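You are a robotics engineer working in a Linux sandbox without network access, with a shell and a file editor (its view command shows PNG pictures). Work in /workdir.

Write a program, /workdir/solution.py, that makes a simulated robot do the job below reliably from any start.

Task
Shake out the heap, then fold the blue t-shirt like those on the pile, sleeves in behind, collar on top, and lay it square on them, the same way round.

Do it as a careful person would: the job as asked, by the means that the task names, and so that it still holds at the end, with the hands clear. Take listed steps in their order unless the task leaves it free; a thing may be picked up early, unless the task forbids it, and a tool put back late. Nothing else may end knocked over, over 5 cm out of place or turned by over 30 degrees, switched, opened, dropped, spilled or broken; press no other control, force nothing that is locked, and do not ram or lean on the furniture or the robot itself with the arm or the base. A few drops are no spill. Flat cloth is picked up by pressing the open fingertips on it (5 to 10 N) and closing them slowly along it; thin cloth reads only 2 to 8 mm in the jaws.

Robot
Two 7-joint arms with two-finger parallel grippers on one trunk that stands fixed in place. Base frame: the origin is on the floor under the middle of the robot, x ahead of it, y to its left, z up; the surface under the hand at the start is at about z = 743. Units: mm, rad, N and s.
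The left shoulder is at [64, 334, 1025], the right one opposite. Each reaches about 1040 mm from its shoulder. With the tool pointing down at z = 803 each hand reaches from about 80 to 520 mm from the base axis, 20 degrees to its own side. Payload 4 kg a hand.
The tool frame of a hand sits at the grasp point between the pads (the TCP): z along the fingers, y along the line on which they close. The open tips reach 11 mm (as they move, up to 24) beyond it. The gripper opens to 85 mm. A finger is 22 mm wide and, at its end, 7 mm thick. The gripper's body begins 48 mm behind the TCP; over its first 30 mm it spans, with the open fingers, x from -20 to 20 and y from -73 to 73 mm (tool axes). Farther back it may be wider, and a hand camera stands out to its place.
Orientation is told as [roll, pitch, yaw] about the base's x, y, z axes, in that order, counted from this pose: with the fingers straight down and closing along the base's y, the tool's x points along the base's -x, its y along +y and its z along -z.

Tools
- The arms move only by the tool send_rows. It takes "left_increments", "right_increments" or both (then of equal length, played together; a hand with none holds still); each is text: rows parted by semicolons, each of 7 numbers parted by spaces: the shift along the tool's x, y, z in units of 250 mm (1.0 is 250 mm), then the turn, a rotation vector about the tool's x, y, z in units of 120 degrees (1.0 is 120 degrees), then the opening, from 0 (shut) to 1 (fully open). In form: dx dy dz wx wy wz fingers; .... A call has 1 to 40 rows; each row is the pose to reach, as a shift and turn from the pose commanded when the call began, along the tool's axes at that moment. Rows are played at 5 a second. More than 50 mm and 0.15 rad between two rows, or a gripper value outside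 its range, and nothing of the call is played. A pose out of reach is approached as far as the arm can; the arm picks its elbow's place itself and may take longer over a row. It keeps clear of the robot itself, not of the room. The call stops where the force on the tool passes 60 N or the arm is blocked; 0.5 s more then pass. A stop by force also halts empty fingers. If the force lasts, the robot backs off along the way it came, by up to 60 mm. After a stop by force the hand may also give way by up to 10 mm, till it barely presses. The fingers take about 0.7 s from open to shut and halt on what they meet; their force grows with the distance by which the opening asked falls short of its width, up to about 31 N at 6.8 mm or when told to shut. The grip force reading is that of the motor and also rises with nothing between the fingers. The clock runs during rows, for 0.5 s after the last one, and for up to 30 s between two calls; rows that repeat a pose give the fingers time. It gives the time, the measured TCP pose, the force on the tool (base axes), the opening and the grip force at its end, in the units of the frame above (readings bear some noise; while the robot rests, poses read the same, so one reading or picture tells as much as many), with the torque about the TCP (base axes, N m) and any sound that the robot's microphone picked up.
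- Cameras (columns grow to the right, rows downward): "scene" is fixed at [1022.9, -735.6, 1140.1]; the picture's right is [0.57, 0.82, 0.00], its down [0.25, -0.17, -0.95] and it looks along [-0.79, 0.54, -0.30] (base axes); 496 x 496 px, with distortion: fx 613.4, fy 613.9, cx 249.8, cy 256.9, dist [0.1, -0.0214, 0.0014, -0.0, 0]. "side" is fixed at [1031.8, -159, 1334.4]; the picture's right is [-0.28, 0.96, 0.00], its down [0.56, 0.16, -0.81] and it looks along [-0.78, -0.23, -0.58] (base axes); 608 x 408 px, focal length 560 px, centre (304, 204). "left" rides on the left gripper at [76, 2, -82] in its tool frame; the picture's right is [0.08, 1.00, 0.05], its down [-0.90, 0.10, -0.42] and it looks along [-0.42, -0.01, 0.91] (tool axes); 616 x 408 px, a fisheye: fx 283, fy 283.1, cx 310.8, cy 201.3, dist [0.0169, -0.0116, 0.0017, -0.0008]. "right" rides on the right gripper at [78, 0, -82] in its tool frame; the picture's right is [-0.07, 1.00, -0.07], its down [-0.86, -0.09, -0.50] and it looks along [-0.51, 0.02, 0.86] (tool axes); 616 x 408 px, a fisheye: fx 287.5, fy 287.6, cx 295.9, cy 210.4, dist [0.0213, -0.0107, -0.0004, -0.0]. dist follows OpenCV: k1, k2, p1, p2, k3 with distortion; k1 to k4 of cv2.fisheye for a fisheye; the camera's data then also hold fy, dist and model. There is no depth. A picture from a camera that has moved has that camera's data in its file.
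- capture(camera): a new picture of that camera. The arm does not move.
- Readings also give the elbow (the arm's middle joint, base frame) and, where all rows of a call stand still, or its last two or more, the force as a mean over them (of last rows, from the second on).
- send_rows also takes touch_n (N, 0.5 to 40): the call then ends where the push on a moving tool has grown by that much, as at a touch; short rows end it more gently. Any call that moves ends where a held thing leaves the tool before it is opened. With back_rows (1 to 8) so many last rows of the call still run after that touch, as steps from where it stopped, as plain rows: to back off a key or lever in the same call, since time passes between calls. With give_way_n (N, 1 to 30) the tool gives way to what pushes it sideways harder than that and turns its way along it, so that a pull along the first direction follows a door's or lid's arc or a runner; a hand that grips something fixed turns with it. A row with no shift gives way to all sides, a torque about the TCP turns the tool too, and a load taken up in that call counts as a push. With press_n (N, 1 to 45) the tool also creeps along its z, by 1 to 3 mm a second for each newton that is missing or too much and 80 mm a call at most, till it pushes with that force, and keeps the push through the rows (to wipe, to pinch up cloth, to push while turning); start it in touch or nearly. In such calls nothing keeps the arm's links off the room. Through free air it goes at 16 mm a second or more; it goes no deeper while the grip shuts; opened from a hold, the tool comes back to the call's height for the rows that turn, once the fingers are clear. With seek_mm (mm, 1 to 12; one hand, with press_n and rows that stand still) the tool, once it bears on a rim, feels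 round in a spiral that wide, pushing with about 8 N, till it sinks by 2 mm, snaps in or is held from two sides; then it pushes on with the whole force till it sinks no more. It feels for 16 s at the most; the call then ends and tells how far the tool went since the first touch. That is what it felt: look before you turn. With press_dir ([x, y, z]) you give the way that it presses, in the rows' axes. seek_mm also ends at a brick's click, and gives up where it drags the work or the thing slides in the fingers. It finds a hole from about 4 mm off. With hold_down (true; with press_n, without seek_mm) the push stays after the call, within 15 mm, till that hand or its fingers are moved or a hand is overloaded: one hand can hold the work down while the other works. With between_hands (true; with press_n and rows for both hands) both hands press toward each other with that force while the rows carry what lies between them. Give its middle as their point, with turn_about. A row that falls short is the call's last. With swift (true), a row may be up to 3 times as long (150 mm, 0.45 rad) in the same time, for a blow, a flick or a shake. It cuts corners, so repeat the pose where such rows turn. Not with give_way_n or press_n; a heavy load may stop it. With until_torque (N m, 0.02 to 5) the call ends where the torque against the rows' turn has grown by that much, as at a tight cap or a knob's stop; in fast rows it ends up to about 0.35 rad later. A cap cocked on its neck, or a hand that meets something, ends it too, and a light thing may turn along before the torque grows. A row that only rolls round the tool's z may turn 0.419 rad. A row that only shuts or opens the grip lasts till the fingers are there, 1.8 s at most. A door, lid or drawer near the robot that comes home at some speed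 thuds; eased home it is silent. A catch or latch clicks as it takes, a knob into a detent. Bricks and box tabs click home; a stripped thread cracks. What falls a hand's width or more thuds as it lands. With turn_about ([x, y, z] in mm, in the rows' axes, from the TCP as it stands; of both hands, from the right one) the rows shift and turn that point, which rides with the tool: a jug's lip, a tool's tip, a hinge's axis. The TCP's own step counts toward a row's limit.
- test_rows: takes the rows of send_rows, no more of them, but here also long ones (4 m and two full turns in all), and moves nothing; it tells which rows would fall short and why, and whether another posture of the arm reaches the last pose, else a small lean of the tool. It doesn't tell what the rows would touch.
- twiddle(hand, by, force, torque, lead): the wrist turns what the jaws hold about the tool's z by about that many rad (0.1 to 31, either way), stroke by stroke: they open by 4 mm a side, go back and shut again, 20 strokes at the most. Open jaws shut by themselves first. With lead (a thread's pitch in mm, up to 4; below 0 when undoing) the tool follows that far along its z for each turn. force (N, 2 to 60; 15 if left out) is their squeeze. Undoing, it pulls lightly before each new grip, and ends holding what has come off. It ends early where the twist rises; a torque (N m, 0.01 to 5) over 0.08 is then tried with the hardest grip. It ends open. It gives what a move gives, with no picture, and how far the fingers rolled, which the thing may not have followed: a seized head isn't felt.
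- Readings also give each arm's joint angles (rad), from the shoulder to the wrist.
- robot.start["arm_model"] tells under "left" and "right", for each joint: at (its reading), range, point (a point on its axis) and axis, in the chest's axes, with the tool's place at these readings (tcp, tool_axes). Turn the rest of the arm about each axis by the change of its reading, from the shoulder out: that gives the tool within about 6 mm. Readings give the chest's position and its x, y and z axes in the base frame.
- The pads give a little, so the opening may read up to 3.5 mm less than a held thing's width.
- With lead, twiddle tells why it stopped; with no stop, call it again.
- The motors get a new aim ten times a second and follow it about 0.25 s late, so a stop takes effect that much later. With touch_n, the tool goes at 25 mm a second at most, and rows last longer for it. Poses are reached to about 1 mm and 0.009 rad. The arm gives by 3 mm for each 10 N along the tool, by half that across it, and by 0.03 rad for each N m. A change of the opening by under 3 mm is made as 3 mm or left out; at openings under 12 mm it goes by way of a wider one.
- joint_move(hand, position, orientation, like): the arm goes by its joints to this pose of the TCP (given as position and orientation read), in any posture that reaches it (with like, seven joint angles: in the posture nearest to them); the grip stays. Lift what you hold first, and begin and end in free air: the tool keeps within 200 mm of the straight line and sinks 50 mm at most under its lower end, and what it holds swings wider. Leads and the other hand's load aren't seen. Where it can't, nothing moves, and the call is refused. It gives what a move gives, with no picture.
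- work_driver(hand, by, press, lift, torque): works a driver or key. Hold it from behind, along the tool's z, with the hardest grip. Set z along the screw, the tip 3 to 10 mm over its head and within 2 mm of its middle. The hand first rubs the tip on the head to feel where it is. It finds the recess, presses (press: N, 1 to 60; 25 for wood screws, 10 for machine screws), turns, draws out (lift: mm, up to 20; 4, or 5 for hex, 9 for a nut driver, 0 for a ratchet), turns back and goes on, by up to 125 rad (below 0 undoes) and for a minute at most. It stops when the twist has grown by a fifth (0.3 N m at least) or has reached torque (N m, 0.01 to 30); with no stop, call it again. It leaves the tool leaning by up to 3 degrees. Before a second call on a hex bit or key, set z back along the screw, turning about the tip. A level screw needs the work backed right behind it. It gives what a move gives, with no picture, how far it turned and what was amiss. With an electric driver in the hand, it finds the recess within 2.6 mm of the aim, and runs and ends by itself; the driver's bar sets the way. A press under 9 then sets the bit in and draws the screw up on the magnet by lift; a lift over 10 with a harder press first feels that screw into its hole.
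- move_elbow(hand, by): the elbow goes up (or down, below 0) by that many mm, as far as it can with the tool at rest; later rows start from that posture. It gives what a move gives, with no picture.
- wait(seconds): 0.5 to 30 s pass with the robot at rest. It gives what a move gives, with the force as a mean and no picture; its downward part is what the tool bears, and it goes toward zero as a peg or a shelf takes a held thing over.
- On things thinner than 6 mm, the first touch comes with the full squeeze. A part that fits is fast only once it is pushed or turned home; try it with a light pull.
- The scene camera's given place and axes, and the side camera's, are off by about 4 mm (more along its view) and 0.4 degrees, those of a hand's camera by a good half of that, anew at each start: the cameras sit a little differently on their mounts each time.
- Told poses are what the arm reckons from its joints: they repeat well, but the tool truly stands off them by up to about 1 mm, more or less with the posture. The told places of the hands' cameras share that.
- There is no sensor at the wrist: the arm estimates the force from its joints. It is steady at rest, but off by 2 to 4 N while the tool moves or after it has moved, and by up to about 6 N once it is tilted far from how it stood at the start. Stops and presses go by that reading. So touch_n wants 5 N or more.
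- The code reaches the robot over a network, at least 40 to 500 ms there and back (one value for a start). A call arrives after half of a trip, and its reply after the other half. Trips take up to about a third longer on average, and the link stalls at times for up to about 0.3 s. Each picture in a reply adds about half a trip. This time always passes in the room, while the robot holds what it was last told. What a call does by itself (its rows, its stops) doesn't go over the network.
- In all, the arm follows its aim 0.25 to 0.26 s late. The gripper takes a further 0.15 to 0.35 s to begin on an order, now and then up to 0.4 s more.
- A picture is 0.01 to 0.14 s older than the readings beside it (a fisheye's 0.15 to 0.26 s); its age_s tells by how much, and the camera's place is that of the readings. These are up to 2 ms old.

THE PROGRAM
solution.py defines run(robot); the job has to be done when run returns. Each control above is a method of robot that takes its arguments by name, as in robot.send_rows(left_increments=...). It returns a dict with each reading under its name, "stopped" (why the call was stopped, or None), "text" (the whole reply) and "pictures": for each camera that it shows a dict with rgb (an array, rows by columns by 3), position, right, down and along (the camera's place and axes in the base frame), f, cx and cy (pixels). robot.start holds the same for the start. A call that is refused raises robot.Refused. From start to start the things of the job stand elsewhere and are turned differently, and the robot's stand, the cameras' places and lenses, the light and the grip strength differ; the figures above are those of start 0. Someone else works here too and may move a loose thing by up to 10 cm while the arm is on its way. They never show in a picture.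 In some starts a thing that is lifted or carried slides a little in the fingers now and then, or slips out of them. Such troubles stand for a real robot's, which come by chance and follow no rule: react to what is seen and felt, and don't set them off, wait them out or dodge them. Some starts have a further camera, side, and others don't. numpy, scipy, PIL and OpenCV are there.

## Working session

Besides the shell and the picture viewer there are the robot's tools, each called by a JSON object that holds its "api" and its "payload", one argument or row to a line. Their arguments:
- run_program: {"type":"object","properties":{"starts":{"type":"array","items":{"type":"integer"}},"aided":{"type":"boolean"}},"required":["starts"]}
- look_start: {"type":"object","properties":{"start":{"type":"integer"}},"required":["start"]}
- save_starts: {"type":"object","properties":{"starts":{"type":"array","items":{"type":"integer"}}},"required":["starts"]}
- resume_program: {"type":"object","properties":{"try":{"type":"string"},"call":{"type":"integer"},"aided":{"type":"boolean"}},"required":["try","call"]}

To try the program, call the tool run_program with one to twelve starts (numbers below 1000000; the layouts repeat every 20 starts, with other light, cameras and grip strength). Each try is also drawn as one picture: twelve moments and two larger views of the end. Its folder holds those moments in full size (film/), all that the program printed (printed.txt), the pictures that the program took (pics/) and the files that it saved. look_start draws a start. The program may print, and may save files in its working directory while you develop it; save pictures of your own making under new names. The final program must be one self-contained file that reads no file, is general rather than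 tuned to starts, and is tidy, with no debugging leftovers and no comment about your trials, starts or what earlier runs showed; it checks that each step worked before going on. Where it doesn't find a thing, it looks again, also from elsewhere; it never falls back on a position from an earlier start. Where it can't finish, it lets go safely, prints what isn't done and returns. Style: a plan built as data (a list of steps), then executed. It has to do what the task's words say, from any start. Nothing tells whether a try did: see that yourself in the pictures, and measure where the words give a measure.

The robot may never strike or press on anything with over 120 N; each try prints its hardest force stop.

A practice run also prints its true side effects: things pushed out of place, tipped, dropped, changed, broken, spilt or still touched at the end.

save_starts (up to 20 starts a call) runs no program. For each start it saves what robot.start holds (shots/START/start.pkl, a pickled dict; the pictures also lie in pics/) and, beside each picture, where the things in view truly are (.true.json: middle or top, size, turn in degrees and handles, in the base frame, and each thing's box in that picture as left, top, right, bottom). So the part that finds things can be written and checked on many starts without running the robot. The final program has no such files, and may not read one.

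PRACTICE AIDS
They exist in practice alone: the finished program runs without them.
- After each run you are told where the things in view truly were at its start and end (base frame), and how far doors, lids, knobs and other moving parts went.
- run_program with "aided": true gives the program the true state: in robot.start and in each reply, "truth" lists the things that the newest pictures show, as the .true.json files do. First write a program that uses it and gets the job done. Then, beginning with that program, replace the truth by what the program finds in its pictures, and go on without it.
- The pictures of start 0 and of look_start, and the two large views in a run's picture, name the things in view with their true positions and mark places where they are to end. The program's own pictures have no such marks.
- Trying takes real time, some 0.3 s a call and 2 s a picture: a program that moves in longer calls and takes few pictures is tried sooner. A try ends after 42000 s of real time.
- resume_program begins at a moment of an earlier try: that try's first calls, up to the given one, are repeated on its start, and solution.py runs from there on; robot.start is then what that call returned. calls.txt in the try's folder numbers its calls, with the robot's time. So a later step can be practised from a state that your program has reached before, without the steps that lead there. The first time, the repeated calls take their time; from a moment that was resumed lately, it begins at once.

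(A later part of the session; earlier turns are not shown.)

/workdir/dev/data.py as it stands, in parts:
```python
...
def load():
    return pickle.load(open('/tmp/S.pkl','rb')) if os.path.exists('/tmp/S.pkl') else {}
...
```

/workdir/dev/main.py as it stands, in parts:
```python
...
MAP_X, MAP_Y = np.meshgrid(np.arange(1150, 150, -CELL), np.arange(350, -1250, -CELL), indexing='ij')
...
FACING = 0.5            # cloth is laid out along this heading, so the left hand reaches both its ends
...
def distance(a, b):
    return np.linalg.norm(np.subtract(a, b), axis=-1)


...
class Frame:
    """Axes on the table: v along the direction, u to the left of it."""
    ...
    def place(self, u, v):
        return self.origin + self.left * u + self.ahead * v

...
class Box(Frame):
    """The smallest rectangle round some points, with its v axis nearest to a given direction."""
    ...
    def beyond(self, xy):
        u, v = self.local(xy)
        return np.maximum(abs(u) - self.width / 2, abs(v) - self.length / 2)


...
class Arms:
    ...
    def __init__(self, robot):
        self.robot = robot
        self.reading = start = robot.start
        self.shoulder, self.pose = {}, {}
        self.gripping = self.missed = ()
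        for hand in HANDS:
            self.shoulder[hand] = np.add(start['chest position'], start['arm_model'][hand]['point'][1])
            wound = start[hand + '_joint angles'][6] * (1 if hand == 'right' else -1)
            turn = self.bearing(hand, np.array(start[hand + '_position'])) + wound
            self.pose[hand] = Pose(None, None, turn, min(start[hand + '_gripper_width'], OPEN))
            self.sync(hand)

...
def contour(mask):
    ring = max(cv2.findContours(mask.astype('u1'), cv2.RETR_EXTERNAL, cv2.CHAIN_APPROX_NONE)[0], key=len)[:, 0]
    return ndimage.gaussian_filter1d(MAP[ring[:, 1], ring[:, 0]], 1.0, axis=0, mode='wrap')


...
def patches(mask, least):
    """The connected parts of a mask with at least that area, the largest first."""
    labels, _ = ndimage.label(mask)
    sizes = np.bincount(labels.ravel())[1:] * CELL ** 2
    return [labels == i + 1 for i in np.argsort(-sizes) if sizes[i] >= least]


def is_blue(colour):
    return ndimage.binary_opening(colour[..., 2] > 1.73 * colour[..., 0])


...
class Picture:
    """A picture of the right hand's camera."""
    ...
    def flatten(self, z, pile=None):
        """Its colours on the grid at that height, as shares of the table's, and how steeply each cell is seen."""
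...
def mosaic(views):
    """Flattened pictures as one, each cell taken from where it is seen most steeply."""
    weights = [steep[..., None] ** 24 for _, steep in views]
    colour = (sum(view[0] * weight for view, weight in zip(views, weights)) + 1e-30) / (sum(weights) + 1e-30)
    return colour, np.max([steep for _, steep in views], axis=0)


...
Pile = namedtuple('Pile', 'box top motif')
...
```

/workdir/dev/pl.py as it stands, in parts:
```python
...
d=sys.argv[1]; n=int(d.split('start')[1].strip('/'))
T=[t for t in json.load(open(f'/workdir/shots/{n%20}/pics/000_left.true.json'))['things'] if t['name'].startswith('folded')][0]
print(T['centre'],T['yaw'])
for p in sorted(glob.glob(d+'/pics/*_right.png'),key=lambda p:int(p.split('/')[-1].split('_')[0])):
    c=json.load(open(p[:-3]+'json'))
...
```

View /workdir/dev/o.png

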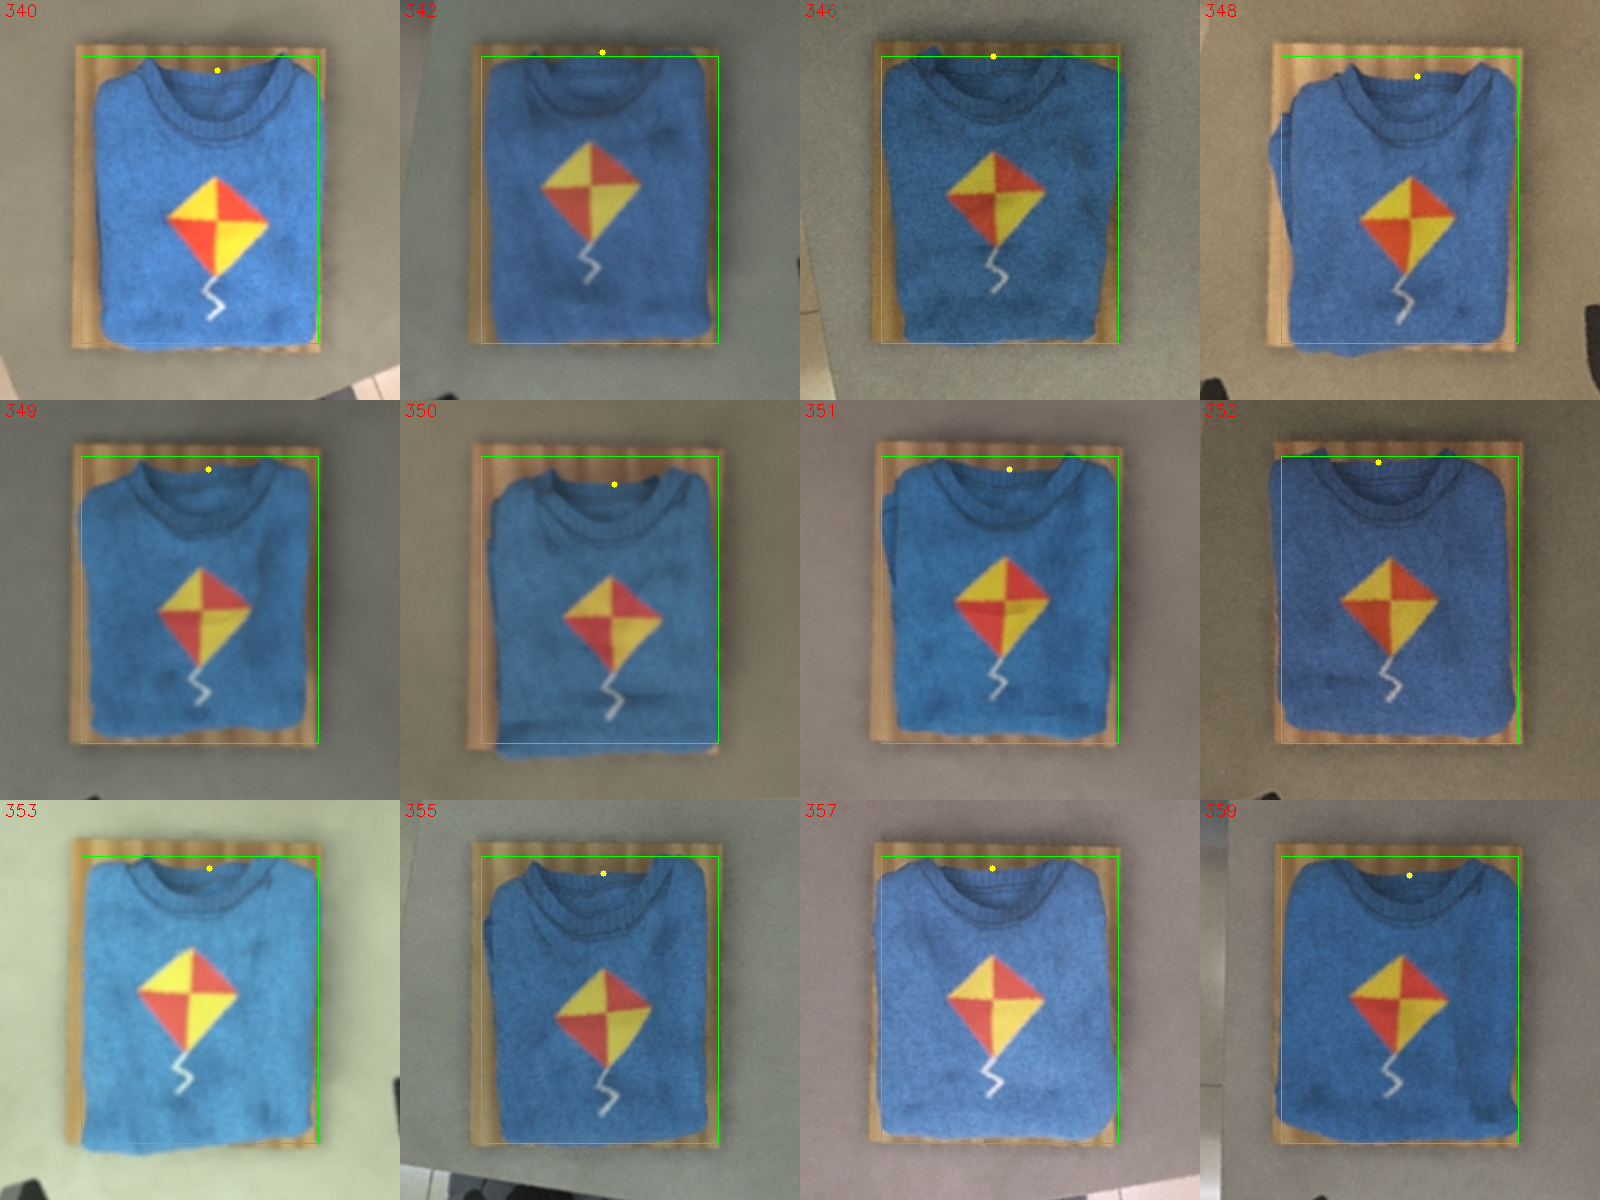

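```bash
cd /workdir && cat > dev/hem.py <<'E'
"""hem.py run: surveys that show the shirt as a long strip, with the left hand's reach to the hem"""
import sys,glob,json,numpy as np,cv2
from PIL import Image
sys.path.insert(0,'/workdir/dev')
import main; from main import *
main.note=lambda *a:None
tiles=[]
for d in sys.argv[1:]:
  n=int(d.split('start')[1].strip('/'))
  T=[t for t in json.load(open(f'/workdir/shots/{n%20}/pics/000_left.true.json'))['things'] if t['name'].startswith('folded')][0]
  fr=Frame(T['centre'][:2],np.radians(T['yaw']+90)); table=T['centre'][2]-38
  pile=Pile(Box(np.array([fr.place(a*89,b*108) for a in(1,-1) for b in (1,-1)]),fr.direction),T['centre'][2]+3,None)
  pics=sorted(glob.glob(d+'/pics/*_right.png'),key=lambda p:int(p.split('/')[-1].split('_')[0]))
  groups=[];last=-9
  for p in pics:
    k=int(p.split('/')[-1].split('_')[0])
    if k-last>3: groups.append([])
    last=k; groups[-1].append((k,p))
  for g in groups:
    C=[json.load(open(p[:-3]+'json')) for k,p in g]
    if distance(C[0]['position'][:2],fr.origin)<90: continue
    V=[]
    for c,(k,p) in zip(C,g):
        c['rgb']=np.array(Image.open(p).convert('RGB'))
        P=Picture.__new__(Picture); P.camera={k:np.array(v) if isinstance(v,list) else v for k,v in c.items()}; P.eye=np.array(c['position']); P.behind_fingers=lambda r:np.zeros(MAP_X.shape,bool)
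        V.append(P.flatten(table+6,pile))
    col,st=mosaic(V); f=patches(ndimage.binary_fill_holes(is_blue(col))&(MAP_X>280),3000)
    if not f: continue
    b=Box(contour(f[0]),FACING)
    if not(b.width<215 and b.length>380): continue
    spot=b.place(49,b.length/2-23); far=distance(spot,(64,334))
    t=f'{n} {g[0][0]} dir{b.direction:.2f} reach{far:.0f}'; print(t,spot.round(),round(b.width),round(b.length),'pile',round(float(pile.box.beyond(spot))))
    im=np.ascontiguousarray(np.clip(col*90,0,255).astype('u1')[120:430,230:560]); cv2.putText(im,t,(4,16),0,0.5,(255,255,255),1); tiles.append(im)
while len(tiles)%5: tiles.append(tiles[0]*0)
Image.fromarray(np.vstack([np.hstack(tiles[i:i+5]) for i in range(0,len(tiles),5)])).save('/workdir/dev/o.png')
E
python3 dev/hem.py runs/053_start351 runs/053_start349 runs/046_start271 runs/053_start353 2>&1 | tail -30
```

```text
351 257 dir0.50 reach994 [ 719. -413.] 173 433 pile 154
351 517 dir0.36 reach1043 [ 754. -448.] 183 451 pile 185
351 526 dir0.51 reach992 [ 723. -408.] 178 439 pile 148
351 747 dir0.33 reach1051 [ 749. -464.] 191 449 pile 200
351 755 dir0.47 reach1008 [ 719. -432.] 177 433 pile 173
351 1000 dir0.40 reach1023 [ 734. -439.] 169 436 pile 177
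351 1301 dir0.54 reach974 [ 708. -396.] 171 438 pile 138
349 286 dir0.36 reach942 [ 727. -335.] 186 436 pile 221
349 295 dir0.46 reach911 [ 707. -311.] 174 429 pile 195
349 609 dir0.40 reach926 [ 721. -319.] 181 440 pile 204
349 617 dir0.42 reach921 [ 715. -318.] 173 420 pile 203
349 885 dir0.47 reach904 [ 696. -312.] 179 424 pile 195
349 1172 dir0.36 reach953 [ 717. -361.] 213 418 pile 246
349 1180 dir0.47 reach909 [ 702. -313.] 174 425 pile 197
271 249 dir0.27 reach1030 [ 737. -446.] 192 429 pile 184
271 258 dir0.45 reach982 [ 717. -400.] 173 429 pile 141
353 243 dir0.38 reach981 [ 720. -395.] 196 442 pile 178
353 254 dir0.51 reach945 [ 697. -367.] 183 435 pile 147
```

View /workdir/dev/o.png

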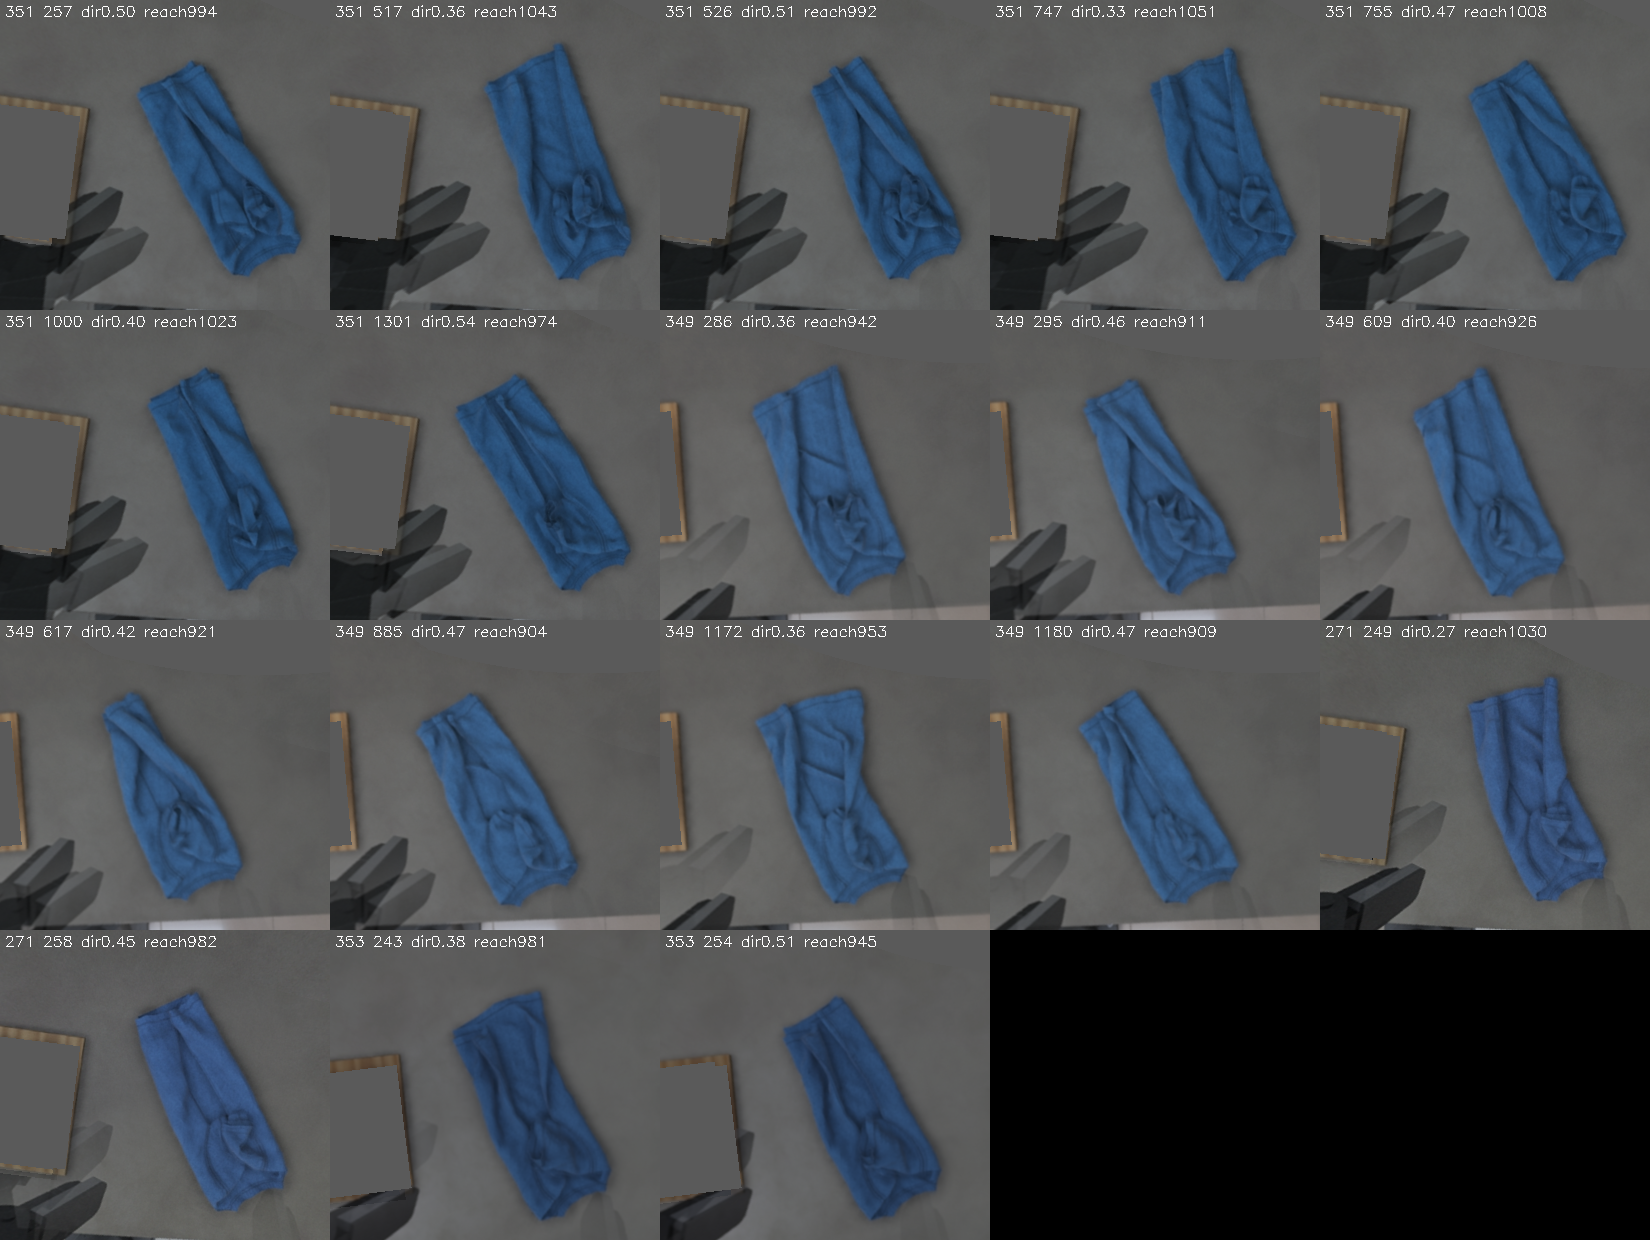

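```bash
cd /workdir && md5sum solution.py runs/053_start348/solution.py && python3 -m py_compile solution.py && grep -n "DEV\|truth\|pickle\|open(\|import " solution.py; for k in "not in the fingers" "missed the cloth" "square and flat" "like the others" "fold the hem"; do echo "$k: $(cat runs/053*/printed.txt | grep -c "$k") in $(grep -l "$k" runs/053*/printed.txt | wc -l) tries"; done
```

```text
2bacaf5b6a8a1a663fc603d68e7eafe6  solution.py
2bacaf5b6a8a1a663fc603d68e7eafe6  runs/053_start348/solution.py
8:from collections import namedtuple
9:from itertools import permutations, takewhile
11:import cv2
12:import numpy as np
13:from scipy import ndimage
14:from scipy.spatial import cKDTree
15:from scipy.spatial.transform import Rotation as Rot
not in the fingers: 4 in 3 tries
missed the cloth: 2 in 2 tries
square and flat: 9 in 7 tries
like the others: 2 in 2 tries
fold the hem: 4 in 2 tries
```

View /workdir/runs/053_start348/film.png

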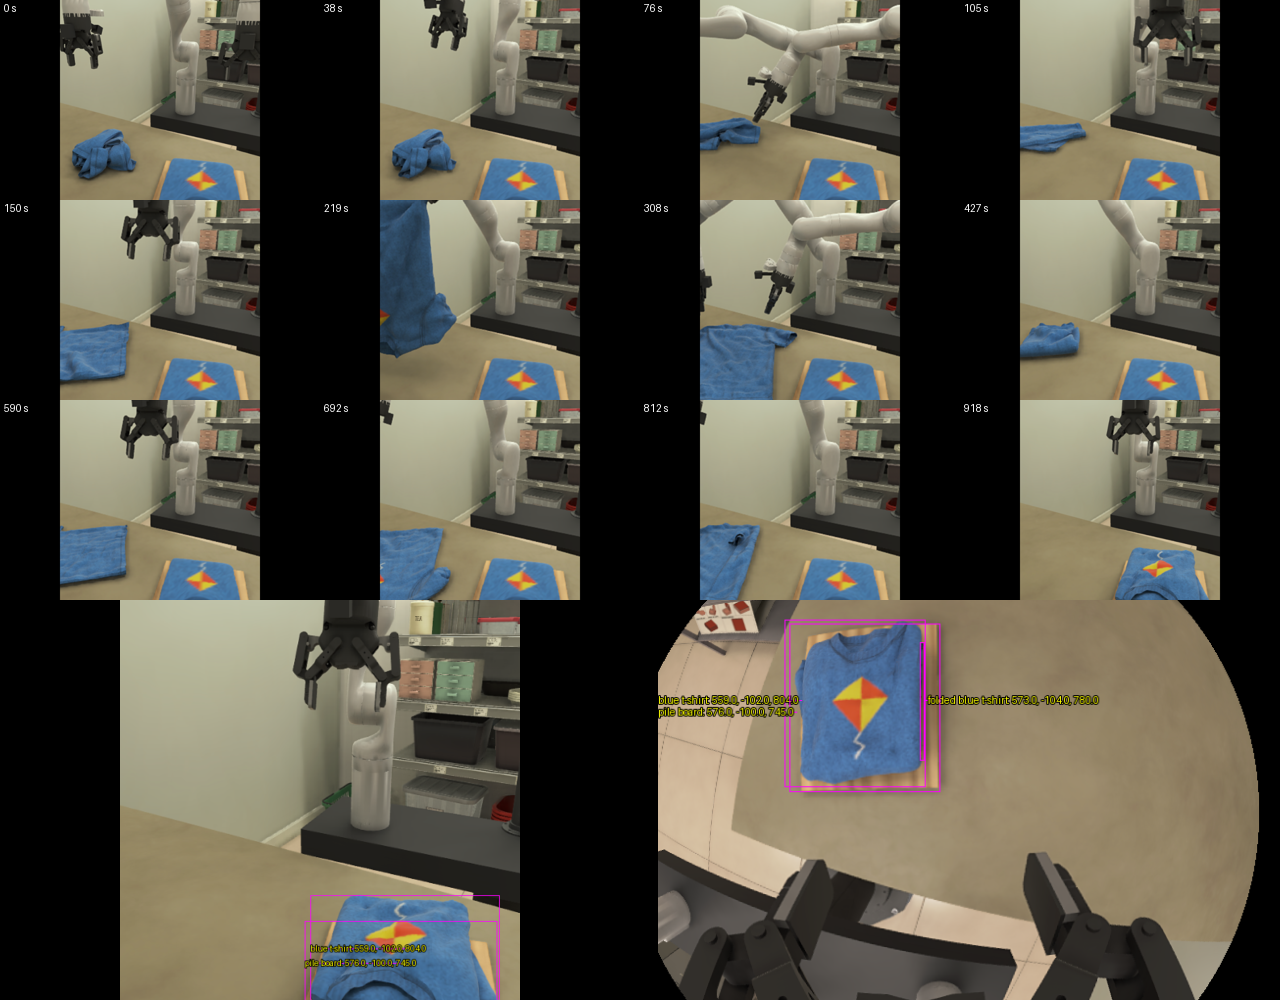

